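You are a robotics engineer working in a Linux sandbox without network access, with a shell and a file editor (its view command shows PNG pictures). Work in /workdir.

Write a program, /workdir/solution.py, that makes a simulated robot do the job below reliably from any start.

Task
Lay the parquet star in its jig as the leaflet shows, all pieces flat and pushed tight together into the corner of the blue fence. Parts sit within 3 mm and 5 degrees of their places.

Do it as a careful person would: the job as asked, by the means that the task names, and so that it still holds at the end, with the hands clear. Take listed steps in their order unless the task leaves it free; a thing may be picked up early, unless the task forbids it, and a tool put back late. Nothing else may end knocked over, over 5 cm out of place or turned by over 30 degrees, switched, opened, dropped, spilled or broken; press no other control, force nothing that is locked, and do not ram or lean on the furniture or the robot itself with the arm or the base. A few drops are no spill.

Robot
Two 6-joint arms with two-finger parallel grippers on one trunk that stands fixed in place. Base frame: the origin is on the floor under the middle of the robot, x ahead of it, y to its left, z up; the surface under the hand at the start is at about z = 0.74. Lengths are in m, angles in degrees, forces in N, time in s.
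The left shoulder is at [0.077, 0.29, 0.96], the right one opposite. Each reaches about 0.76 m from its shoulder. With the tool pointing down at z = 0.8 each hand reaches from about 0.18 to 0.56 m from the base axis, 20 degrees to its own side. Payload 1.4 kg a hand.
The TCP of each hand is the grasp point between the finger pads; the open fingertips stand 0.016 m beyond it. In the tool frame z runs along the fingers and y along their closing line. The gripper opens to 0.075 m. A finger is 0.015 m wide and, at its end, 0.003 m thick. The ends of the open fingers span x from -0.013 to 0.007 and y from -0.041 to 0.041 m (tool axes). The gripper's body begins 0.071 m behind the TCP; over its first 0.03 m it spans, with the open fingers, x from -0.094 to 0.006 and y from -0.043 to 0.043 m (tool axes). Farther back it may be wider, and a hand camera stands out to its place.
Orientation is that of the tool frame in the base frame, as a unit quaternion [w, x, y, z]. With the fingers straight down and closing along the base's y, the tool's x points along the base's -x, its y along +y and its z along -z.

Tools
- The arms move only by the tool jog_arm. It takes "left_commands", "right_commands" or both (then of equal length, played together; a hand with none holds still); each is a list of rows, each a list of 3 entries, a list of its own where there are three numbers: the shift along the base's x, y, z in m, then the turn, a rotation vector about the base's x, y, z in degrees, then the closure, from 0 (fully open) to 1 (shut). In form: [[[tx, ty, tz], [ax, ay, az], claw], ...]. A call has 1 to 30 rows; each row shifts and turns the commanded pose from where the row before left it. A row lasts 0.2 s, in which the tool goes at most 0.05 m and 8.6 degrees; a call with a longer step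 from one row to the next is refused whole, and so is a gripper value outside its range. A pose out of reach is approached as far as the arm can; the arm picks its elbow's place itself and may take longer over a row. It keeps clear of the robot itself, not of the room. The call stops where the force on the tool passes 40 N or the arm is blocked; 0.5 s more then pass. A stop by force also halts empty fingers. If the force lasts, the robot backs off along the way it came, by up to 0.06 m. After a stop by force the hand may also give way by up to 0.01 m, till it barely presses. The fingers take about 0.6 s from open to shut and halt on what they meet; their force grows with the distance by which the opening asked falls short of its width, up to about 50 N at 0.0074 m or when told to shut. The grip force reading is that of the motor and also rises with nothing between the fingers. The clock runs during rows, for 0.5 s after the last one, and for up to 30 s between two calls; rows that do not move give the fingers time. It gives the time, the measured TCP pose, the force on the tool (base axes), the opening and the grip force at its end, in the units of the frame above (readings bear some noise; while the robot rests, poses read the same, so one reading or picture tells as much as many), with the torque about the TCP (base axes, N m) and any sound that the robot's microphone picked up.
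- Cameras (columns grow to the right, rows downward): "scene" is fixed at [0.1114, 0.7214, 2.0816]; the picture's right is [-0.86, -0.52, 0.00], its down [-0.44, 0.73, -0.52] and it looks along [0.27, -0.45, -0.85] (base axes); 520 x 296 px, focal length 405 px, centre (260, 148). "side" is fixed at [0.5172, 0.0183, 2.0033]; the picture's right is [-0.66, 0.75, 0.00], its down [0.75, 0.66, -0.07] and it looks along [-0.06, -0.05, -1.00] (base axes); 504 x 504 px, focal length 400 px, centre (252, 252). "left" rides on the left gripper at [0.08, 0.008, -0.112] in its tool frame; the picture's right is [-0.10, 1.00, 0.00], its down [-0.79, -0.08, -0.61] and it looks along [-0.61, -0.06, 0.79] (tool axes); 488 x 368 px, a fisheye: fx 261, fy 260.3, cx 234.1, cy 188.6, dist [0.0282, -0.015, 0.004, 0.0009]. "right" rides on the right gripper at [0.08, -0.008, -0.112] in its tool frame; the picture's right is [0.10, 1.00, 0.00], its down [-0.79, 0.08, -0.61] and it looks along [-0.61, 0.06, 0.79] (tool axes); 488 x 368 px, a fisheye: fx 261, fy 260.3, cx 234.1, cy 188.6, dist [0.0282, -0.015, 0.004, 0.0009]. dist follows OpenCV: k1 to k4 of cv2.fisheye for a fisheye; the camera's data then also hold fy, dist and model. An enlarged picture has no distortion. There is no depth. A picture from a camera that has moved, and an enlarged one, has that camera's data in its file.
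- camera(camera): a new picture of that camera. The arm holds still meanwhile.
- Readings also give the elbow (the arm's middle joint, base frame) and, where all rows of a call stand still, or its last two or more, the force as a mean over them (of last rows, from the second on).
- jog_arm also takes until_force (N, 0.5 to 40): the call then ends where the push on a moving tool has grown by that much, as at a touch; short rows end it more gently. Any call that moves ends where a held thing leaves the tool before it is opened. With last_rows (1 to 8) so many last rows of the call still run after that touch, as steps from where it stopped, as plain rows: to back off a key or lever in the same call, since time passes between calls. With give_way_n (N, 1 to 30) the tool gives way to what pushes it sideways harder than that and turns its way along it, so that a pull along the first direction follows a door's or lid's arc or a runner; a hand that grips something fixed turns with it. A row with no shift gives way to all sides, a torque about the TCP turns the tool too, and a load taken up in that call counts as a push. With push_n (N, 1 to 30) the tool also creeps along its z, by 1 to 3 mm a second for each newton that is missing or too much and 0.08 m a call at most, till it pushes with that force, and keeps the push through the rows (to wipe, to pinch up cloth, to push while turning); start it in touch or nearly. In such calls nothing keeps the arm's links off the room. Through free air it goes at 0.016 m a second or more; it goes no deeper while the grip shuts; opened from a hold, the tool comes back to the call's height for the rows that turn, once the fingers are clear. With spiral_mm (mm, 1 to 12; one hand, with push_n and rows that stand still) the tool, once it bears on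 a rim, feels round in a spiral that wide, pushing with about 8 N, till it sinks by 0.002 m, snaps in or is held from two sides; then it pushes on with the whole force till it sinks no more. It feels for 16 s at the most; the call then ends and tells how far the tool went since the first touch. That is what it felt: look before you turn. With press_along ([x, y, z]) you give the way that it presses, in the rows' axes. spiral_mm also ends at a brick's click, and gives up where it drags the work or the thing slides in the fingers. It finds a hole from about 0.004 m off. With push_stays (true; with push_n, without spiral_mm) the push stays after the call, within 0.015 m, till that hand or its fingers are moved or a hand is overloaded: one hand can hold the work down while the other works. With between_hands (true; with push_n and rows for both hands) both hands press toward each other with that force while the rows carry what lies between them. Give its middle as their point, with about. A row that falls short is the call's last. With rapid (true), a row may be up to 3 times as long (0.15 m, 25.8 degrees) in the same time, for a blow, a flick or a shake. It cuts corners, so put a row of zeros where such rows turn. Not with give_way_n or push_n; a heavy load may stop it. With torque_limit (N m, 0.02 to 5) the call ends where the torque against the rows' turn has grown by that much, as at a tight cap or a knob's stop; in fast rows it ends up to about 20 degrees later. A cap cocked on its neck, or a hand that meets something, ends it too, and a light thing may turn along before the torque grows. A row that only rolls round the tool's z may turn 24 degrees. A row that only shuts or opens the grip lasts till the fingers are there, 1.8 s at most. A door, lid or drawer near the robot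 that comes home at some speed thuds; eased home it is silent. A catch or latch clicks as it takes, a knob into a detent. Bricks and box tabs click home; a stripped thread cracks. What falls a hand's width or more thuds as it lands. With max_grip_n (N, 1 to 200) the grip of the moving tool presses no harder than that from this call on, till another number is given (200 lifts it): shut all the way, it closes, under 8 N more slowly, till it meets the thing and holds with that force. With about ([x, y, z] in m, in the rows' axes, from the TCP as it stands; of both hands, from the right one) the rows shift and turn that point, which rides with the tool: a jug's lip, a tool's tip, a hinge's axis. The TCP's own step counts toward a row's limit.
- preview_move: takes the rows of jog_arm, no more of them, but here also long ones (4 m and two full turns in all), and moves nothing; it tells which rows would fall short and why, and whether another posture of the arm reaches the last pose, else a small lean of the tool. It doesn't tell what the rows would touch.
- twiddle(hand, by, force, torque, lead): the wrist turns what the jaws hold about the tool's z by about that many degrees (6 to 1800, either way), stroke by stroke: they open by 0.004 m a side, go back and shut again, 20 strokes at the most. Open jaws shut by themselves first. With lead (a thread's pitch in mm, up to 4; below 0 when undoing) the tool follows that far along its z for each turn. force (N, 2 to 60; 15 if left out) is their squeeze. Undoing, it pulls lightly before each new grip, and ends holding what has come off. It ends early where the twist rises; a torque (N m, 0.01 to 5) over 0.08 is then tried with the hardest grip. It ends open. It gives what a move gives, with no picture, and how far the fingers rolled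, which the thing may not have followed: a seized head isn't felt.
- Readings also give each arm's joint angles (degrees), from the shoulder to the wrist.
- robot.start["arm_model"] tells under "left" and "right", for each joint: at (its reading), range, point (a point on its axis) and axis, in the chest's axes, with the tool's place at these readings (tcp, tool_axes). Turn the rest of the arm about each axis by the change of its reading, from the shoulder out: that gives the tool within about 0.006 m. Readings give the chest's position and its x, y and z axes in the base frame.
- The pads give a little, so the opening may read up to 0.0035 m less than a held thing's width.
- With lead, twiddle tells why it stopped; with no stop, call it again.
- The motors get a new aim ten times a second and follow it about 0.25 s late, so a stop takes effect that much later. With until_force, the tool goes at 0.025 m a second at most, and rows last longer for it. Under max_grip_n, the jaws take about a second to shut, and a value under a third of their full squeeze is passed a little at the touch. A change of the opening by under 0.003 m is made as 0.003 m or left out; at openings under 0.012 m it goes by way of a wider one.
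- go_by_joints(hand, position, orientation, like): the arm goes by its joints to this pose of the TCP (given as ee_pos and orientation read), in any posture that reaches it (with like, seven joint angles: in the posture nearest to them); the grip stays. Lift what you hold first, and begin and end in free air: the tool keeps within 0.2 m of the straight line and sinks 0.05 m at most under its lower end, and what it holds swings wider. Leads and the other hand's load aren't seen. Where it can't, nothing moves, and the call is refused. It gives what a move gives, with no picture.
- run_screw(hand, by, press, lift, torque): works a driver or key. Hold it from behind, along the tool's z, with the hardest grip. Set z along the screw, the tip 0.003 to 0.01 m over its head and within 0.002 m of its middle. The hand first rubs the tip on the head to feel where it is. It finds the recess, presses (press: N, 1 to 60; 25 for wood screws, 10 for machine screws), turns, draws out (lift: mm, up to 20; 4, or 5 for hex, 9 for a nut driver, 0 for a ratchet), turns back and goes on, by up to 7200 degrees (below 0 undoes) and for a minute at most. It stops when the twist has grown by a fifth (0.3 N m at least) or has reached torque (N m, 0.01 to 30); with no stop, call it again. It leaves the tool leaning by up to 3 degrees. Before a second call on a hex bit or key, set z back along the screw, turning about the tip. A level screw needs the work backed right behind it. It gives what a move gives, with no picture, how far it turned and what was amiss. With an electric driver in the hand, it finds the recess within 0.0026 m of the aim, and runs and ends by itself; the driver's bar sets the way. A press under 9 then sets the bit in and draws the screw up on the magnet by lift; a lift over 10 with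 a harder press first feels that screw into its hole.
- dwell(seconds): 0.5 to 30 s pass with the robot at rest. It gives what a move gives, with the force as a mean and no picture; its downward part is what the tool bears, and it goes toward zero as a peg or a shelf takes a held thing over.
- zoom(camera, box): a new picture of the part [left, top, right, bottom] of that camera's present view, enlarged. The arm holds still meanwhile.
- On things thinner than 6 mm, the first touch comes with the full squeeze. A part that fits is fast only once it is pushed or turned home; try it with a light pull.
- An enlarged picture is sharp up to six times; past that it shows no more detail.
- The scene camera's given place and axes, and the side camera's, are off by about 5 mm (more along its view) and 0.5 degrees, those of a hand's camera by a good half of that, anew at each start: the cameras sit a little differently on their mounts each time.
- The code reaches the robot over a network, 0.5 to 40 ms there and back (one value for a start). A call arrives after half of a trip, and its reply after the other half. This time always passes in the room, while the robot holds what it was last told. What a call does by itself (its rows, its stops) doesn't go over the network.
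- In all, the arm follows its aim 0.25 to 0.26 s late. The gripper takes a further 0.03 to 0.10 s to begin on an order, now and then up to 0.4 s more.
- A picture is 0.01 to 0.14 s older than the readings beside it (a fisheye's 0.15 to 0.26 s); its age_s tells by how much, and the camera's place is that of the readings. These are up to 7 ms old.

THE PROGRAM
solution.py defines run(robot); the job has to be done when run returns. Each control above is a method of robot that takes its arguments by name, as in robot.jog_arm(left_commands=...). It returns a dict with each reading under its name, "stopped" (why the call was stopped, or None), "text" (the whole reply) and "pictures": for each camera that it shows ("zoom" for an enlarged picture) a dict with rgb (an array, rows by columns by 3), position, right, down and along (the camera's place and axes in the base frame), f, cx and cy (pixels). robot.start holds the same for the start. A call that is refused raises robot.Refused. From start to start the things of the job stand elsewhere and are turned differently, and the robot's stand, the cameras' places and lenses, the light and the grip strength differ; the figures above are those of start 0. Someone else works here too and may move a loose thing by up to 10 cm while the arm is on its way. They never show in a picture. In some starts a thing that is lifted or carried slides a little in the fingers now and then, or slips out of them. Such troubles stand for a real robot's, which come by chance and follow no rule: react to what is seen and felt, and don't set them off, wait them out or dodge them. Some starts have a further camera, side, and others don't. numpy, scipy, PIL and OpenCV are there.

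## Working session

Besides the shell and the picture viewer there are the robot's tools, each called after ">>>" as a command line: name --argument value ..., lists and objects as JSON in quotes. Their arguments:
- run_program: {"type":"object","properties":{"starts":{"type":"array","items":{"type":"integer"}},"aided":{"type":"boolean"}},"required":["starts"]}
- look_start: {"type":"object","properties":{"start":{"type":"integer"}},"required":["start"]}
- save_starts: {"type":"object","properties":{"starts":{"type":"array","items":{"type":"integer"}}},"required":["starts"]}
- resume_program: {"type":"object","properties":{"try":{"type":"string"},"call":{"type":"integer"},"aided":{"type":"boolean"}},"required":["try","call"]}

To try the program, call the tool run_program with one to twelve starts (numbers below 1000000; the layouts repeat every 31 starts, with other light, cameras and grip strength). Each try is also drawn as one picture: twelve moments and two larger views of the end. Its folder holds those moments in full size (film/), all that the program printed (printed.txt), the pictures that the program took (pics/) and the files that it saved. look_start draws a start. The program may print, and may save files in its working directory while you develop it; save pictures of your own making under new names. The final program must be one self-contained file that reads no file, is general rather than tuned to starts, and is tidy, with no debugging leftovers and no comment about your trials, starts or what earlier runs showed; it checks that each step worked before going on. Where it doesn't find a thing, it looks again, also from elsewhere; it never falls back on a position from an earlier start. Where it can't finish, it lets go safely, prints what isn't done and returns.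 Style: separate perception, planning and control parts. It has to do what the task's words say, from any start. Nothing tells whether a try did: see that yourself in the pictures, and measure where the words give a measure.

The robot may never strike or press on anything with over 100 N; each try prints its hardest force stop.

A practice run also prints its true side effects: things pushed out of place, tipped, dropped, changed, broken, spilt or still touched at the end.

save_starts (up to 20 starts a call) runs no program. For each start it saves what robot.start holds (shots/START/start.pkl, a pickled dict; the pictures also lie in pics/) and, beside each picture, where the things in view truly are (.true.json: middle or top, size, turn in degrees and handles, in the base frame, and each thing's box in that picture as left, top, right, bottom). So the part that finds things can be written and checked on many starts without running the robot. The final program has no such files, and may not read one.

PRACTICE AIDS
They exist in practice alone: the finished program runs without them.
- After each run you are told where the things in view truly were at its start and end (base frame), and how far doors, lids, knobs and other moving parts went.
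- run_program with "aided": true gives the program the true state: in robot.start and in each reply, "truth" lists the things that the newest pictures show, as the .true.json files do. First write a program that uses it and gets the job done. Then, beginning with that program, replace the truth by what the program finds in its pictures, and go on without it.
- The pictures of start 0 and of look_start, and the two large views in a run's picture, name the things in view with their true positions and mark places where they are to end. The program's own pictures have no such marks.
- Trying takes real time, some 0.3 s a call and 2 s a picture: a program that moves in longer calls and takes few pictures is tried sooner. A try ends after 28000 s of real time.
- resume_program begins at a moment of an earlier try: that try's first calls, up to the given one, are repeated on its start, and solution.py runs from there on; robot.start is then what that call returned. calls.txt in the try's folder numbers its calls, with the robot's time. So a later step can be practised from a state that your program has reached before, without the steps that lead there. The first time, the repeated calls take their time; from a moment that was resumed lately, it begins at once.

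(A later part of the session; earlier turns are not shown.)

```bash
cd /workdir/runs; for d in 055_*; do echo "== $d $(grep -cE 'pic ' $d/log.txt) pics; moved: $(grep -oE 'moved [0-9]+' $d/log.txt | awk '$2>7' | wc -l) lost: $(grep -o LOST $d/log.txt | wc -l)"; grep -E 'RAKE|RESCUE|NOTFLAT|STOPPED|ANEW|SEEK|lower False|picked False|carried False|UNFIN|REVIEW' $d/log.txt | cut -c1-200; tail -1 $d/log.txt | grep -oE '\b[CD]\([^)]*\)' | tr '\n' ' '; echo; done
```

```text
== 055_start172 158 pics; moved: 8 lost: 3
 171     lower False [-1.36  2.34  7.8 ] F [-4.  -2.9 14.7]
 269     lower False [3.08 4.8  7.58] F [-3.9 -3.   6.5]
 276     lower False [2.47 3.45 7.58] F [-2.4 -1.5  6.5]
 360     lower False [ 9.9  -5.23 10.27] F [ 0.5 -2.7  2.8]
 364     lower False [10.21 -5.86 13.67] F [-0.9  0.  10.8]
 371    carried False off [ -85.1  -262.42] 20.0
 539    STOPPED stopped in row 12 (left hand): the held thing left the tool; the commanded pose is now the measured one
 545    carried False off [ 41.38 122.53] 41.2
 653     lower False [ 1.34  9.25 11.8 ] F [-5.4 -6.5 21.4]
 759     lower False [-2.78  3.73 11.18] F [-7.1 -4.3 20.2]
 950     lower False [-1.36  3.7  12.53] F [-1.2 -0.5 20.4]
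1103 REVIEW C(-0.8,-0.9,0.0) D(-3.9,-0.1,1.3)
C(-0.4,-1.0,0.1) D(-0.8,-0.4,0.1) 
== 055_start173 145 pics; moved: 12 lost: 3
  69     lower False [-0.73 -2.02 12.61] F [ 1.8  1.4 15.4]
  69     picked False 45.7
  78    carried False off [  62.03 -356.83] 176.3
1050 REVIEW A(0.1,-1.0,-0.0) C(-0.9,-1.1,0.0) D(-1.2,-0.4,0.1)
C(-0.9,-1.1,0.0) D(-1.2,-0.4,0.1) 
== 055_start174 177 pics; moved: 22 lost: 0
 521    STOPPED stopped in row 29 (left hand): the held thing left the tool; the commanded pose is now the measured one
 524    carried False off [   7.1  -182.58] 6.5
1226 REVIEW A(0.1,-1.1,0.0) B(-1.1,0.0,-0.0) S3(-1.2,-0.1,-0.1) C(-1.1,-1.5,0.3) D(-1.1,-1.1,-0.0)
C(-0.4,-1.1,-0.0) D(-0.9,-0.4,0.1) 
== 055_start175 150 pics; moved: 15 lost: 0
 888     lower False [3.21 0.22 6.15] F [-0.4  0.9  2.7]
 986     lower False [3.33 1.06 6.7 ] F [-0.6  0.   1.1]
 992     lower False [3.08 0.45 6.11] F [0.2 0.2 1.7]
1010     lower False [2.92 0.38 7.22] F [-0.5  0.5  1.4]
1010     picked False 46.2
1014    carried False off [ 247.88 -294.35] -9.9
1017     lower False [2.66 0.56 6.55] F [-0.1  0.4  1.1]
1017     picked False 46.2
1021    carried False off [ 247.8  -294.48] -9.9
1023     lower False [ 1.9  -0.86  7.3 ] F [-1.1 -0.7  2.3]
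1023     picked False 46.2
1026    carried False off [ 247.73 -294.74] -9.9
1108 REVIEW A(-0.0,-1.7,0.1) T3(-1.1,-1.5,0.4) C(-1.4,-1.9,0.3) D(-0.8,-0.3,0.4)
C(-0.6,-0.7,-0.0) D(-1.3,-0.4,0.1) 
== 055_start176 158 pics; moved: 22 lost: 1
 108     lower False [ 1.05  0.69 13.35] F [-4.2 -3.8 15.6]
 108     picked False 46.1
 117    carried False off [-20.62 396.5 ] -178.9
1144 REVIEW A(0.1,-1.9,0.0) C(-1.5,-2.4,0.5) D(-1.0,-1.9,-0.2)
C(-1.1,-1.0,0.0) D(-1.3,-0.4,-0.2) 
== 055_start177 184 pics; moved: 13 lost: 0
 322     lower False [ 8.78 -8.15  9.96] F [ 0.9 -1.1  4. ]
 326     lower False [ 4.93 -6.89  8.75] F [ 0.5 -1.4  3.9]
 334    carried False off [-69.01 286.71] 12.1
 509     lower False [-2.26  1.54  6.26] F [ 0.1 -0.3  1.8]
 570     lower False [-4.46  0.81 10.73] F [-0.1  0.5  2. ]
 570     picked False 57.0
 573    carried False off [-128.36  346.21] 60.8
1258 REVIEW A(0.1,-1.7,0.0) B(-1.6,0.1,0.0) T4(-1.6,-1.1,0.0) C(-1.2,-1.4,0.1) D(-1.7,-0.3,0.3)
C(-0.8,-1.5,-0.0) D(-1.4,-0.3,0.3) 
== 055_start178 157 pics; moved: 3 lost: 0
1093 REVIEW A(0.1,-1.6,-0.0) B(-1.7,0.1,0.0) C(-0.8,-1.6,-0.0) D(-1.4,-1.2,0.0)
C(-1.8,-1.5,0.1) D(-1.5,-0.4,0.1) 
== 055_start179 155 pics; moved: 21 lost: 0
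1164 REVIEW A(0.1,-1.4,0.0) C(-0.7,-1.7,0.0) D(-1.2,-1.2,0.1)
C(-0.7,-1.2,0.0) D(-1.1,-0.3,0.2) 
== 055_start180 153 pics; moved: 21 lost: 0
1080 REVIEW A(0.1,-1.9,0.0) B(-1.9,0.1,0.0) T3(-2.4,-2.0,-0.1) C(-1.2,-1.9,0.2) D(-1.4,-1.1,0.2)
C(-0.5,-1.2,0.1) D(-0.8,-0.4,0.1) 
== 055_start181 161 pics; moved: 17 lost: 0
1157 REVIEW A(0.1,-1.1,0.0) B(-1.4,0.1,-0.0) T3(-1.3,-1.3,0.0) C(-0.9,-1.3,0.1) D(-1.5,-0.3,0.3)
C(-0.6,-1.0,0.1) D(-1.5,-0.3,0.4) 
== 055_start182 171 pics; moved: 15 lost: 0
1213 REVIEW A(0.1,-1.6,0.0) C(-1.4,-1.9,0.3) D(-0.8,-0.3,0.3)
C(-1.8,-1.3,0.5) D(-1.4,-0.4,0.1) 
== 055_start184 166 pics; moved: 11 lost: 1
1195 REVIEW A(0.1,-1.3,0.0) C(-1.1,-1.6,0.1)
C(-0.9,-1.0,0.1) D(-1.1,-0.4,-0.0) 
```

```bash
cd /workdir/dev; python - <<'E'
import cv2,glob,numpy as np
ims=[]
for d in sorted(glob.glob('../runs/055_*')):
    im=cv2.imread(d+'/end.png'); im=cv2.resize(im,(380,380),interpolation=cv2.INTER_AREA); cv2.putText(im,d[-3:],(4,16),0,.6,(0,255,255),2); ims.append(im)
cv2.imwrite('/tmp/a.png',np.vstack([np.hstack(ims[i:i+4]) for i in range(0,12,4)]))
E
```

```text
(no output)
```

View /tmp/a.png

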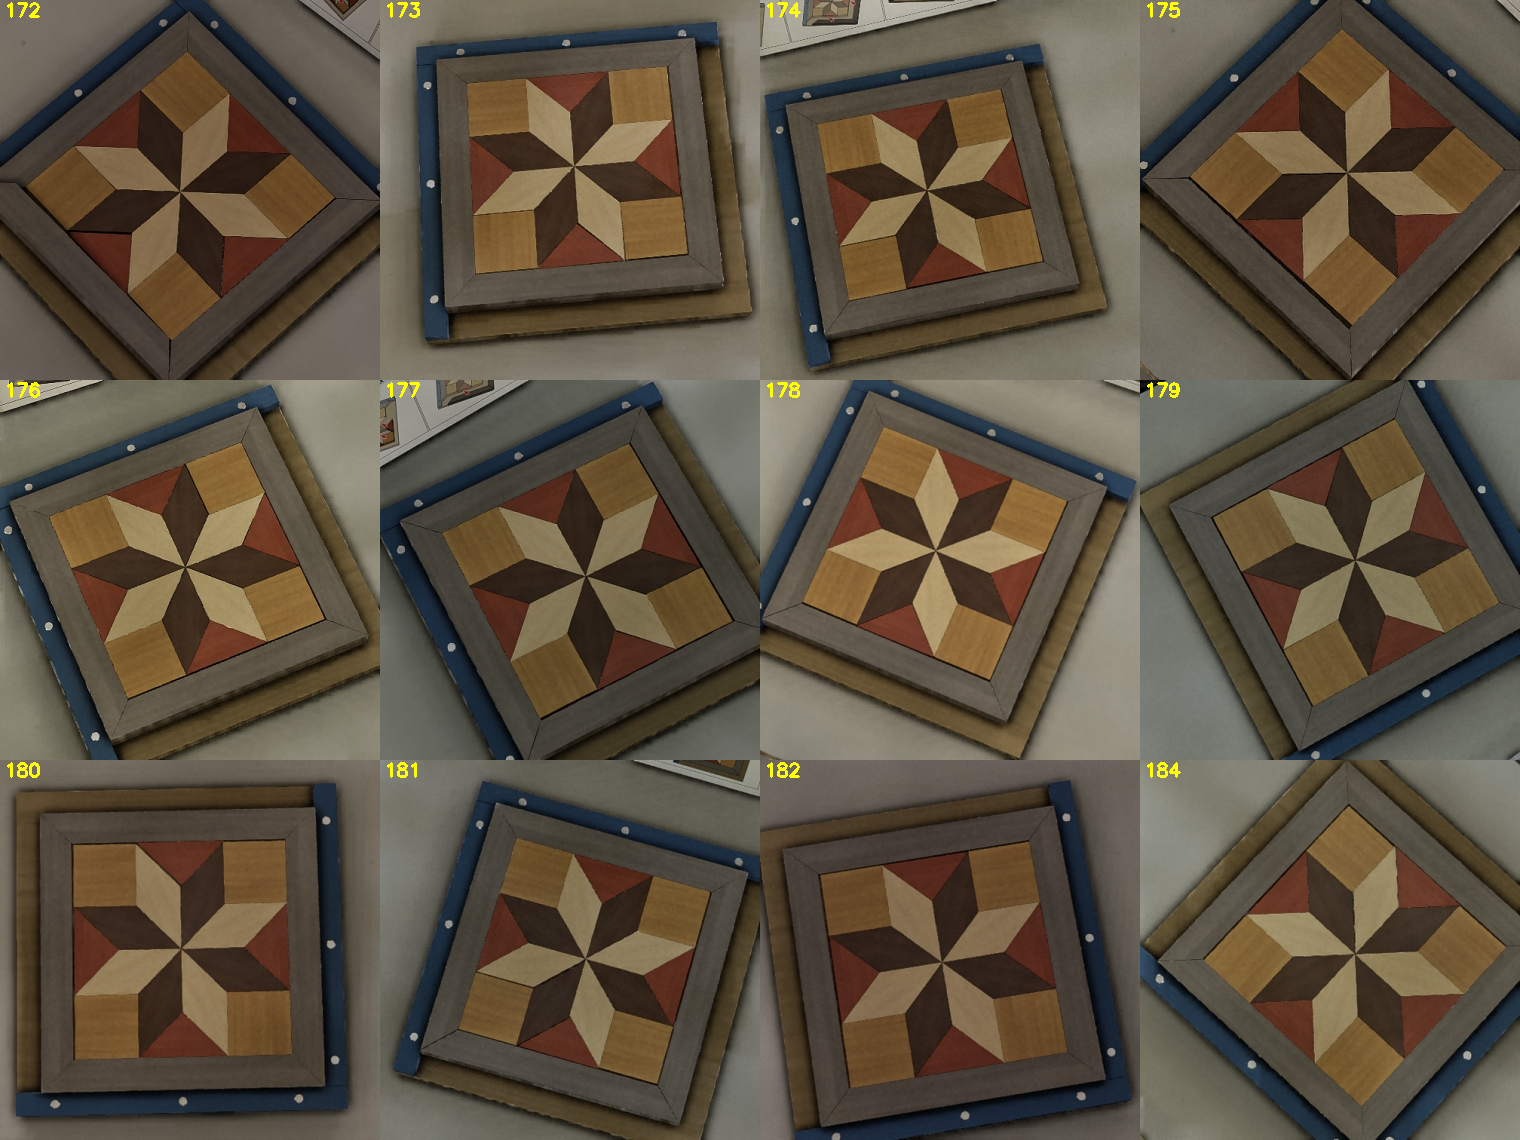

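```bash
cd /workdir; ls; ls dev; ls runs | tail -15; wc -l src/*.py; ls runs/055_start172 | head -30
```

```text
dev
peek.py
pics
runs
shots
solution.py
src
start0
util.py
__pycache__
build.py
butter.py
e1.py
e2.py
e3.py
e4.py
e5.py
e6.py
e7.py
ed.py
fix2.py
fix3.py
fix4.py
good_v1.py
h1.py
kin.py
lab.py
layouts.pkl
leafmont.py
leafzoom.py
lg.sh
m.py
mock.py
real.py
rig.py
rp.py
rp_old.py
s1.py
s10.py
s11.py
s11_old.py
s12.py
s13.py
s14.py
s15.py
s16.py
s17.py
s18.py
s19.py
s2.py
s20.py
s21.py
s22.py
s23.py
s3.py
s4.py
s5.py
s6.py
s7.py
s8.py
s8_old.py
s9.py
sol_dev.py
sol_far.py
src_v2
src_v3
src_v4
src_v5
src_v6
src_v7
sv.py
t1.py
t10.py
t11.py
t12.py
t13.py
t14.py
t15.py
t16.py
t17.py
t18.py
t19.py
t2.py
t20.py
t21.py
t22.py
t23.py
t24.py
t25.py
t26.py
t27.py
t28.py
t29.py
t3.py
t30.py
t31.py
t32.py
t33.py
t4.py
t40.py
t41.py
t42.py
t43.py
t44.py
t45.py
t46.py
t47.py
t48.py
t49.py
t5.py
t6.py
t7.py
t8.py
t9.py
tidy1.py
tracing.py
trk.py
util.py
view.py
053_start162
053_start166
054_start166
055_start172
055_start173
055_start174
055_start175
055_start176
055_start177
055_start178
055_start179
055_start180
055_start181
055_start182
055_start184
   283 src/a_geometry.py
   157 src/b_robot.py
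   274 src/c_vision.py
   706 src/d_world.py
   110 src/e_slide.py
   709 src/f_plan.py
   209 src/g_control.py
   416 src/h_job.py
  2864 total
1.jpg
10.jpg
100.jpg
101.jpg
102.jpg
103.jpg
104.jpg
105.jpg
106.jpg
107.jpg
108.jpg
109.jpg
11.jpg
110.jpg
111.jpg
112.jpg
113.jpg
114.jpg
115.jpg
116.jpg
117.jpg
118.jpg
119.jpg
12.jpg
120.jpg
121.jpg
122.jpg
123.jpg
124.jpg
125.jpg
```

```bash
cd /workdir; cat src/h_job.py
```

```text
from g_control import *

# ======================================================================================
# The job
# ======================================================================================

# Views of the table for the left hand, mirrored for the right: x, y, z, heading, tilt.
SURVEY = [(0.45, 0.17, 0.93, -20, 10), (0.52, 0.15, 0.91, -35, 18), (0.60, 0.34, 0.93, 0, 28),
          (0.50, 0.36, 0.93, 0, 10), (0.38, 0.18, 0.93, -10, 0), (0.38, 0.45, 0.93, 5, 0), (0.26, 0.36, 0.95, 0, 0)]
WIDER_SURVEY = [(0.26, 0.14, 0.93, -25, 0), (0.26, 0.56, 0.93, 25, 0), (0.40, 0.57, 0.91, 25, 10),
                (0.53, 0.52, 0.90, 20, 24), (0.63, 0.40, 0.88, -5, 35), (0.60, 0.20, 0.90, -20, 32),
                (0.50, 0.30, 0.90, -50, 15), (0.36, 0.02, 0.92, -30, 5)]
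PARKED = (0.26, 0.42, 0.95, 0, 0)
# The error that a laid piece may keep, by the number of tries that did not lessen it.
ALLOWANCES = np.array([1.5, 1.8, 2.4, 2.4, 2.4, 2.4, 3, 3, 3, 4, 4, 4, 4, 6, 6, 6, 6, 12]) * MM
NEARLY_THERE = 25 * MM
STEPS_PER_SLOT = 90
# Where a lost piece is sought, and how clearly it has to show after each of these views.
SEEK_OFFSETS, SEEK_REACH = 0.08 * np.array([(0, 0), (-1, 0), (0, 1), (1, 0), (0, -1)]), 0.14
SEEK_RATES = (1.5, 1.3, 1.2, 1.05, 0.8)
BOARD_QUARTERS = np.array(list(itertools.product((-0.22, -0.04), repeat=2)))


def sided(hand, view):
    x, y, z, heading, tilt = view
    return posture((x, y * HANDS[hand], z), heading * HANDS[hand] * DEG, tilt * DEG)


class Unfinished(Exception):
    """The job cannot be brought to its end."""


class Job:
    def __init__(self, robot):
        self.world = World(robot.start)
        self.arms = {hand: Arm(robot, self.world, hand) for hand in HANDS}
        self.arm = self.arms["right"]
        self.rng = np.random.default_rng(0)
        self.laid = {}
        self.setbacks = Counter()
        self.handled = None

    def use(self, hand):
        """Makes this the working arm, with the other out of its way."""
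        if hand != self.arm.hand:
            self.park(self.arm)
            self.arm = self.arms[hand]
        return self.arm

    def park(self, arm):
        goal = sided(arm.hand, PARKED)
        if length(goal[:3] - arm.posture[:3]) > 0.1:
            arm.travel(goal)

    # ---- looking

    def all_found(self):
        return all(self.world.count(shape) >= PIECES_PER_SHAPE for shape in PIECE_SHAPES)

    def survey(self):
        for hand in HANDS:
            arm = self.use(hand)
            for index, view in enumerate(SURVEY):
                arm.travel(sided(hand, view), MAX_OPENING)
                picture = arm.look(calibrate=index == 0)
                if self.world.jig and index < 4:
                    self.world.leaflet.watch(picture, self.world.jig)
        self.search_table(WIDER_SURVEY)
        if not self.world.jig:
            raise Unfinished("the jig was not found")
        self.world.note_area()

    def search_table(self, views):
        """Looks from more places, each time a little differently, till every piece is found."""
        for hand in sorted(HANDS, key=lambda hand: hand != self.arm.hand):
            for view in views:
                if self.all_found():
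                    return
                self.use(hand).travel(sided(hand, view + self.rng.uniform(-1, 1, 5) * (0.015, 0.03, 0.01, 12, 2)))
                self.world.discover_faint(hand, self.arm.look())

    def inspect(self, hand, piece, near=None, shunned=()):
        """Looks at where a piece should be, from elsewhere if need be; tells whether it lies flat there."""
        tried, top = [], piece.top
        for _ in range(3):
            view = self.look_at(hand, piece.top if piece.present else top, near, [*shunned, *tried])
            tried.append(self.arm.posture)
            if piece.seen_at < self.world.pictures:
                self.world.loosen(piece, UNSURE / 2)
            elif not self.world.surprised:
                break
        piece.present &= piece.seen_at > self.world.pictures - len(tried) and not piece.on_edge
        if piece.present and piece.score < CLEAR_SCORE and piece.on_edge is None:
            piece.present = self.lies_flat(piece, view)
        part_overlaps(self.world)
        return piece.present

    def lies_flat(self, piece, view):
        """Checks a piece that does not show clearly, as it may lean or lie on others."""
        views, tried, top = [view], [], piece.top
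        while not StraySearch(self.world, views, piece, top.mean(0)[:2], 30 * MM).best().flat:
            if len(views) == 3:
                return False
            tried.append(self.arm.posture)
            views.append(self.look_at(self.arm.hand, top, shunned=tried))
        return True

    def look_at(self, hand, corners, near=None, shunned=(), distance=0.19):
        arm = self.use(hand)
        arm.travel(viewpoint(self.world, hand, corners, arm.posture if near is None else near, shunned, distance))
        return arm.look()

    def nearest_hand(self, point):
        return min(HANDS, key=lambda hand: length(point[:2] - shoulder(hand)[:2]) - 0.08 * (hand == self.arm.hand))

    def seek(self, piece, shift=(0, 0)):
        """Looks all round where a piece was last, or so far from there, and sees to it that it lies flat.

        Tells whether it turned up.
        """
        top, views = piece.top + (*shift, 0), []
        offsets = SEEK_OFFSETS + self.rng.normal(0, 0.015 * min(piece.searches, 2), SEEK_OFFSETS.shape)
        for offset, least_rate in zip(offsets, SEEK_RATES):
            corners = top + (*offset, 0)
            views.append(self.look_at(self.nearest_hand(corners.mean(0)), corners, distance=0.26))
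            if piece.present:
                top = piece.top
                if piece.score > CLEAR_SCORE and not piece.on_edge or self.inspect(self.arm.hand, piece):
                    return True
            elif not self.world.is_missing(piece):
                return True
            stray = StraySearch(self.world, views, piece, top.mean(0)[:2], SEEK_REACH).best()
            if stray.rate > least_rate and self.see_to(piece, stray):
                return True
        piece.searches += 1
        return False

    def just_seen(self, hand, piece):
        """Whether this hand's last picture, taken close by, showed the piece."""
        return (hand == self.arm.hand and piece.seen_at == self.world.pictures
                and length(self.arm.posture[:2] - piece.pose[:2]) < 0.12)

    def checked(self, planner):
        """A plan that is made, or made anew, after a close look with the hand that is to act."""
        plan = planner(tuple(HANDS), None)
        if plan is None or self.just_seen(plan.hand, plan.piece):
            return plan, plan is None
        if not self.inspect(plan.hand, plan.piece, plan.posture):
            return None, False
        return planner((plan.hand,), plan.piece), False

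    # ---- acting

    def carry(self, plan):
        """Carries a piece and tells whether it was put down where planned."""
        arm, piece, self.handled = self.use(plan.hand), plan.piece, plan.piece
        if not arm.pick(plan):
            self.world.loosen(piece, UNSURE / 2)
            self.inspect(plan.hand, piece)
            return False
        done = arm.put_down(plan.goal)
        if done:
            arm.let_go(UNSURE / 4)
        else:
            arm.put_back()
        return self.inspect(plan.hand, piece) and done

    def push(self, plan):
        arm, self.handled = self.use(plan.hand), plan.piece
        pushed = arm.drag(plan) if plan.drag else arm.push(plan)
        for piece, pose in plan.outcome.items():
            way = misfit(piece.shape, pose, piece.pose)
            if pushed:
                self.world.state[piece.index] = pose
            slack = (1.5 * MM if piece is plan.piece else 0.3 * MM) + 0.25 * way
            self.world.loosen(piece, slack * np.array([1, 1, 1.5 / piece.shape.radius]))
        self.inspect(plan.hand, plan.piece)

    def see_to(self, piece, stray):
        """Looks at a stray piece from two sides, then rakes or lifts it unless it lies flat.

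        Tells whether it was there and anything could be done.
        """
        plan = None if stray.flat else plan_remedy(self.world, piece, stray, self.rng)
        hand, corners = plan.hand if plan else self.nearest_hand(stray.middle), apply(stray.frame, piece.shape.corners)
        corners[:, 2] = corners[:, 2].max()
        views = [self.look_at(hand, corners, plan and plan.posture)]
        views.append(self.look_at(hand, corners, shunned=[self.arm.posture]))
        stray = StraySearch(self.world, views, piece, stray.middle[:2], 40 * MM).best()
        if stray.rate < SEEK_RATES[-1]:
            return False
        self.world.put_by(hand, piece, flat_pose(stray.frame), UNSURE / 4)
        if stray.flat and self.inspect(hand, piece):
            return True
        piece.present = False
        plan = plan_remedy(self.world, piece, stray, self.rng, [hand])
        if plan is None:
            return False
        piece.seen_to.append(piece.outline)
        if isinstance(plan, Rake):
            self.arm.rake(plan)
            pose, piece.on_edge = np.r_[stray.middle[:2] + 0.8 * plan.stroke, piece.pose[2]], None
        else:
            pose = flat_pose(self.arm.rescue(plan, piece, stray) @ frame(MIDDLE))
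        self.world.put(piece, pose)
        piece.present, piece.searches, self.handled = False, 0, piece
        return True

    # ---- the pattern

    def target(self, slot):
        """A slot's pose in the jig's frame for now."""
        if slot.leeway:
            later = SLOTS[SLOTS.index(slot) + 2]
            if later not in self.laid or self.error(later) > 3 * MM:
                return slot.pose - (slot.leeway, 0, 0)
        return slot.pose

    def error(self, slot):
        return misfit(slot.shape, relative(self.world.jig.pose, self.laid[slot].pose), self.target(slot))

    def tolerance(self, slot):
        return 1.0 if self.target(slot) is slot.pose else 3.0

    def loose_pieces(self):
        return [piece for piece in self.world.pieces if piece.present and piece not in self.laid.values()]

    def in_the_way(self, slot, margin):
        """The loose pieces that lie on the board within a margin of a slot."""
        outline = placed(slot.shape.outline, compose(self.world.jig.pose, slot.pose))
        return [piece for piece in self.loose_pieces() if piece.level == BOARD and gap(piece.outline, outline) < margin]

    def fetch(self, pieces):
        """Pushes one of these pieces toward where it can be gripped."""
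        def lack(piece):
            others = [other.outline for other in self.world.pieces if other.present and other is not piece]
            return grip_lack(piece.shape, piece.pose, np.array(others), 0) + 10 * MM * self.setbacks[piece]

        def planner(hands, _):
            return plan_fetch(self.world, piece, margin, self.rng, hands) if piece.present else None

        piece = min(pieces, key=lack)
        self.setbacks[piece] += 1
        margin = min(10 + 4 * self.setbacks[piece], 30) * MM
        plan, _ = self.checked(planner)
        if plan:
            self.push(plan)

    def clearance(self, piece):
        """The room that the fingers need beside a piece; less will do for one that is hard to get at."""
        return 2.5 * MM if self.setbacks[piece] < 5 else MM

    def move(self, pieces, target):
        """Takes one step toward having one of these pieces at target, or off the board with none.

        Gives the piece once it has been put down there.
        """
        def planner(hands, chosen):
            plans = [plan_carry(self.world, piece, target, self.rng, hands, self.clearance(piece))
                     for piece in ([chosen] if chosen else pieces)]
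            return min(filter(None, plans), key=lambda plan: plan.cost + self.setbacks[plan.piece] / 2, default=None)

        plan, hopeless = self.checked(planner)
        if hopeless:
            self.fetch(pieces)
        elif plan and self.carry(plan):
            return plan.piece if plan.final else None
        elif plan:
            self.setbacks[plan.piece] += 1
        return None

    def search_everywhere(self, slot):
        """Searches the whole table for a piece that this slot lacks, then where it was lost and round the board."""
        self.setbacks[slot.shape] += 1
        if self.setbacks[slot.shape] > 5:
            raise Unfinished(f"a {slot.shape.name} is nowhere to be seen")
        self.search_table(SURVEY + WIDER_SURVEY)
        for piece in self.world.pieces:
            if piece.shape is slot.shape and self.world.is_missing(piece):
                piece.seen_to.clear()
                for shift in [(0, 0), *(placed(BOARD_QUARTERS, self.world.jig.pose) - piece.pose[:2])]:
                    if self.seek(piece, shift):
                        return

    def take_stock(self, slots):
        """Forgets laid pieces that have left the board, and counts those as laid that lie nearly at these slots."""
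        self.laid = {slot: piece for slot, piece in self.laid.items() if piece.level == BOARD}
        for slot in slots:
            place = compose(self.world.jig.pose, slot.pose)
            for piece in self.in_the_way(slot, NEARLY_THERE):
                if piece.shape is slot.shape and misfit(slot.shape, piece.pose, place) < NEARLY_THERE:
                    self.laid.setdefault(slot, piece)

    def fill(self, slot):
        """Takes one step toward having a piece at this slot."""
        kin = [piece for piece in self.loose_pieces() if piece.shape is slot.shape]
        in_the_way = self.in_the_way(slot, 45 * MM)
        if not kin:
            self.search_everywhere(slot)
        elif any(piece not in kin for piece in in_the_way) or len(in_the_way) > 1:
            self.move(in_the_way, None)
        elif piece := self.move(in_the_way or kin, self.target(slot)):
            self.laid[slot] = piece

    def lay_anew(self, slot):
        """Tries to lift a piece that pushing does not seat, and to put it down again."""
        piece = self.laid.pop(slot)
        for _ in range(3):
            if piece.present and self.move([piece], self.target(slot)):
                self.laid[slot] = piece
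                return

    def excess(self, slot):
        """A laid piece's error as a share of what it may keep."""
        return self.error(slot) / self.tolerance(slot) / ALLOWANCES[min(self.setbacks[slot], len(ALLOWANCES) - 1)]

    def tighten(self):
        """Takes one step toward having the laid pieces in their places; tells whether any was left."""
        def planner(hands, _):
            targets = {piece: (compose(self.world.jig.pose, self.target(slot)), 0.6 * MM * self.tolerance(slot) ** 1.5)
                       for slot, piece in self.laid.items() if piece.present}
            return plan_seating(self.world, targets, self.rng, hands)

        worst = max(self.laid, key=self.excess)
        if self.excess(worst) < 1:
            return False
        errors = {slot: self.error(slot) for slot in self.laid}
        plan, hopeless = self.checked(planner)
        if plan:
            self.push(plan)
        elif hopeless:
            self.world.loosen(self.laid[worst], UNSURE / 8)
            self.inspect(self.arm.hand, self.laid[worst], shunned=[self.arm.posture])
        progress = max(error - self.error(slot) for slot, error in errors.items() if error > errors[worst] / 2)
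        if progress < 0.6 * MM + errors[worst] / 10:
            self.setbacks[worst] += 1
            if self.setbacks[worst] % 4 == 0 and self.excess(worst) > 1:
                self.lay_anew(worst)
        return True

    def account_for_all(self):
        """Takes one step toward knowing where every piece lies; tells whether any was left.

        The piece that was handled last comes first, since it may hide others.
        """
        missing = [piece for piece in self.world.pieces if not piece.present and (
            piece in self.laid.values() or self.world.is_missing(piece) and not piece.searches)]
        if not missing:
            return False
        piece = self.handled if self.handled in missing else missing[0]
        if piece in self.laid.values():
            piece.present = piece is not self.handled
            if not (piece.present and self.inspect(self.arm.hand, piece)):
                self.laid = {slot: other for slot, other in self.laid.items() if other is not piece}
        else:
            self.seek(piece)
        return True

    def complete(self, slots):
        """Works till these slots are filled and tight."""
        for _ in range(STEPS_PER_SLOT):
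            if self.account_for_all():
                continue
            self.take_stock(slots)
            empty = [slot for slot in slots if slot not in self.laid]
            intruders = [piece for slot in self.laid for piece in self.in_the_way(slot, -4 * MM)]
            if intruders:
                self.move(intruders, None)
            elif empty:
                self.fill(empty[0])
            elif not self.tighten():
                return
        raise Unfinished(f"piece {len(slots)} of {len(SLOTS)} ({slots[-1].shape.name}) could not be laid")

    def review(self):
        """Looks over the whole star anew, from several sides."""
        for piece in self.laid.values():
            self.world.loosen(piece, UNSURE / 10)
        for slot in SLOTS:
            self.setbacks[slot] = 0
            if slot.shape is SQUARE:
                piece = self.laid[slot]
                self.inspect("left" if slot.pose[1] > -PANEL / 2 else "right", piece)

    def do(self):
        self.survey()
        for count in range(1, len(SLOTS) + 1):
            self.complete(SLOTS[:count])
        self.review()
        self.complete(SLOTS)

    def undone(self):
        """The pieces that are not in their places, by their numbers in the order of laying."""
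        return [f"{number} ({slot.shape.name})" for number, slot in enumerate(SLOTS, 1)
                if slot not in self.laid or self.error(slot) > 3 * MM]

    def withdraw(self):
        """Puts back what is still held and takes the hands out of the way."""
        self.arm.recover()
        if self.arm.load:
            self.arm.put_back()
        self.park(self.arm)


def run(robot):
    job = Job(robot)
    try:
        job.do()
    except Exception as trouble:
        print(f"Stopped: {trouble}.")
    undone = job.undone()
    print(f"Not in place: pieces {', '.join(undone)}." if undone else "The parquet star is laid.")
    try:
        job.withdraw()
    except robot.Refused as refusal:
        print(f"The hand could not be taken away: {refusal}")
```

```bash
cd /workdir; ls runs/055_start172 | grep -v '^[0-9]*.jpg'; python -c "
from PIL import Image
print(Image.open('runs/055_start172/end.png').size)"; ls runs/055_start172/film runs/055_start172/pics | tail -30; tail -30 runs/055_start172/log.txt; cat dev/real.py
```

```text
calls.txt
end.png
film
film.png
log.txt
pics
printed.txt
snap
solution.py
world.pkl
(504, 504)
695_right.json
695_right.png
701_right.json
701_right.png
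709_right.json
709_right.png
714_right.json
714_right.png
719_left.json
719_left.png
725_left.json
725_left.png
731_left.json
731_left.png
736_right.json
736_right.png
741_left.json
741_left.png
747_right.json
747_right.png
751_left.json
751_left.png
755_right.json
755_right.png
760_left.json
760_left.png
762_left.json
762_left.png
765_zoom.json
765_zoom.png
1003 CARRY right r13 (612,-226,74) (618,-204,746 h-106 t-15 r0) open 46 -> (-247,-130,-90) final cost 4.4
1007     lower True [0.21 3.15 1.97] F [-6.7 -0.2  2. ]
1008     shut 27.0
1008     picked True 27.0
1016       pic 147 r tip [1.89 0.09 0.07] seen 14 0.93  held 0.64 [ 0.07  0.73 -0.77] -0.3
1017     lower True [0.24 4.03 5.7 ] F [-2.3 -4.3  7.9]
1020       pic 148 r tip [-4.73  1.69 -0.12] seen 13 0.87  r13 moved 7
1020    carried True off [3.38 8.36] -1.1
1035       pic 149 l tip [1.22 0.81 0.46] seen 12 0.88  
1043 PUSH left r13 (354,53,-90) (312,92,759 h0 t-11 r0) open 75 by [27.  6.] gain 14.2 expect (369,53,-89)
1046     lower True [-5.63  1.21  5.6 ] F [-2.   0.4  5.6]
1047     stroke lag [-11.37  -1.02   8.54] F [-1.6 -2.1  9.6]
1050       pic 150 l tip [-0.46 -0.24  0.38] seen 14 0.85  r13 moved 8
1050    pushed (363,53,-90) miss [-6.49 -0.19] -0.9 | C(-0.5,-0.4,-0.7) D(-7.0,-0.6,-1.0)
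1054 PUSH left r13 (363,53,-90) (339,82,758 h-92 t5 r0) open 0 by [17.  5.] gain 5.1 expect (369,53,-89)
1056     lower True [ 1.66  2.12 -0.04] F [-1.2  0.8  1. ]
1057     stroke lag [-7.11 -1.83 -0.03] F [-5.9  0.7  3.1]
1061       pic 151 l tip [-0.6  -0.95 -0.61] seen 18 0.84 J0.64 r13 moved 6
1061    pushed (369,53,-89) miss [-0.65  0.07] 0.4 | C(-0.4,-1.3,0.1) D(-1.3,-0.3,0.5)
1072       pic 152 r tip [ 0.86 -0.24  0.55] seen 14 0.83  r13 moved 5
1083       pic 153 l tip [-0.02  1.09  0.03] seen 14 0.88 J0.76 
1090       pic 154 r tip [ 0.99 -1.05 -0.39] seen 18 0.91 J0.81 
1097       pic 155 l tip [0.1  0.2  0.29] seen 20 0.85 J0.74 r13 moved 7
1103       pic 156 r tip [-1.38 -0.15  0.61] seen 18 0.85  
1103 REVIEW C(-0.8,-0.9,0.0) D(-3.9,-0.1,1.3)
1103 ===== D
1116       pic 157 l tip [ 0.42  0.18 -0.1 ] seen 18 0.85 J0.63 r13 moved 7
1129       pic 158 l tip [-1.95 -1.31 -0.36] seen 15 0.86  
1129 DONE {'search': 1, 'carry': 23, 'push': 36, 'fetch': 2} cpu 152
1129 A(0.1,-0.4,0.0) B(-0.4,0.1,-0.0) S1(0.2,0.1,0.0) T1(0.3,0.1,-0.0) T2(0.4,0.1,0.1) D1(0.3,0.1,-0.1) D2(0.2,0.1,0.1) D4(0.3,0.1,0.0) D3(0.4,0.1,-0.2) S2(0.2,-0.0,-0.1) S3(0.4,0.1,0.0) D6(0.5,0.1,0.0) D5(0.2,0.3,-0.3) D8(0.4,0.2,-0.3) D7(0.3,0.3,-0.3) S4(0.3,0.4,-0.3) T3(0.2,0.3,-0.3) T4(0.2,0.4,0.1) C(-0.4,-1.0,0.1) D(-0.8,-0.4,0.1)
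# tracing for runs on the simulated robot
from tracing import *
from t12 import draw
import copy
N=[0]; SNAP=True
def before_obs(W,hand,view,reading,opening,load=None):
    N[0]+=1
    if SNAP:
        pic=dict(PIC[0]); pic['rgb']=cv2.imencode('.png',pic['rgb'])[1]
        pickle.dump((W,hand,pic,reading,opening,load),open('snap/%03d.pkl'%N[0],'wb'))
    return fingertips(W.tool(hand,reading)),{p:(p.pose,p.present) for p in W.pieces},load and load.grasp
def after_obs(W,r,c,hand,view,reading,opening,load=None):
    d=(fingertips(view.camera@inverse(view.mount))-c[0])*1e3; ev=[]
    for p in W.pieces:
        if p not in c[1]: ev.append('+'+nm(p)+ps(p.pose))
        elif c[1][p][1] and not p.present: ev.append('LOST %s %.2f'%(nm(p),p.score))
        elif p.present and not c[1][p][1]: ev.append('FOUND '+nm(p)+ps(p.pose))
        elif p.present and misfit(p.shape,p.pose,c[1][p][0])>4*MM: ev.append('%s moved %.0f'%(nm(p),misfit(p.shape,p.pose,c[1][p][0])*1e3))
    if load: ev.append('held %.2f %s %.1f'%(load.score,((load.grasp-c[2])[:3,3]*1e3),rotation_vector(load.grasp[:3,:3]@c[2][:3,:3].T)[1]/DEG))
    seen=[p for p in W.things if p.seen_at==W.pictures]
    log('      pic',N[0],hand[0],'tip',d,'seen',len(seen),'%.2f'%np.mean([p.score for p in seen] or [0]),'J%.2f'%W.jig.score if W.jig in seen else '',' '.join(ev))
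    im=PIC[0]['rgb'].copy()
    for p in W.things: draw(view,im,p.shape,p.pose,p.level,(0,255,0) if p.seen_at==W.pictures else (255,0,255))
    if load:
        P=view.pixels(apply(inverse(view.mount)@load.grasp,raised(along(closed(load.piece.shape.outline),.004)[0],THICKNESS))); cv2.polylines(im,[np.int32(P*16)],True,(0,255,255),1,cv2.LINE_AA,4)
    cv2.imwrite('%d.jpg'%N[0],im[...,::-1],[cv2.IMWRITE_JPEG_QUALITY,92])
PIC=[None]
wrapm(View,'__init__',lambda v,pic:PIC.__setitem__(0,pic))
wrapm(World,'observe',before_obs,after_obs)
wrapm(Arm,'take',None,lambda a,r,c,reply:(setattr(a,'reply',reply),reply.get('stopped') and log('   STOPPED',reply['stopped'])))
wrapm(Arm,'lower',None,lambda a,r,c,g:log('    lower',r,a.lag*1e3,'F',np.array(a.reply[a.hand+'_contact_force'])))
wrapm(Arm,'straight',None,lambda a,r,c,g,stride=0,rest=1:stride==6*MM and log('    stroke lag',a.lag*1e3,'F',np.array(a.reply[a.hand+'_contact_force'])))
wrapm(Arm,'pick',None,lambda a,r,c,p:log('    picked',r,'%.1f'%(a.opening*1e3)))
def go(robot,upto=None,Job_=Job):
    os.makedirs('snap',exist_ok=True); job,res=main(robot,Job_,upto=upto); print(res); pickle.dump(job.world,open('world.pkl','wb'))
    for cam in ('side','scene'):
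        try:
            v=View(robot.start['pictures'][cam]); c=v.pixels(v.local(raised(placed(np.array([[-.122,-.122]]),job.world.jig.pose),BOARD)))[0]
            r=robot.zoom(camera=cam,box=[int(x) for x in np.r_[c-60,c+60]]); cv2.imwrite('end.png',r['pictures']['zoom']['rgb'][...,::-1]); break
        except Exception: pass
def resumed(robot,run,n):
    """job continuing from the moment of picture n of an earlier run"""
    W=pickle.load(open('/workdir/runs/%s/snap/%03d.pkl'%(run,n),'rb')); hand=W[1]; W=W[0]
    class R(Job):
        def __init__(s,robot):
            s.world=W; s.arms={h:Arm(robot,W,h) for h in HANDS}; s.arm=s.arms[hand]; s.rng=np.random.default_rng(0); s.setbacks=Counter(); s.handled=None; s.laid={}
            for a in s.arms.values(): a.aim_known=False
            for sl in SLOTS:
                for p in W.pieces:
                    if p.present and p.shape is sl.shape and misfit(p.shape,relative(W.jig.pose,p.pose),sl.pose)<.013: s.laid[sl]=p
        def survey(s): pass
    return R
```

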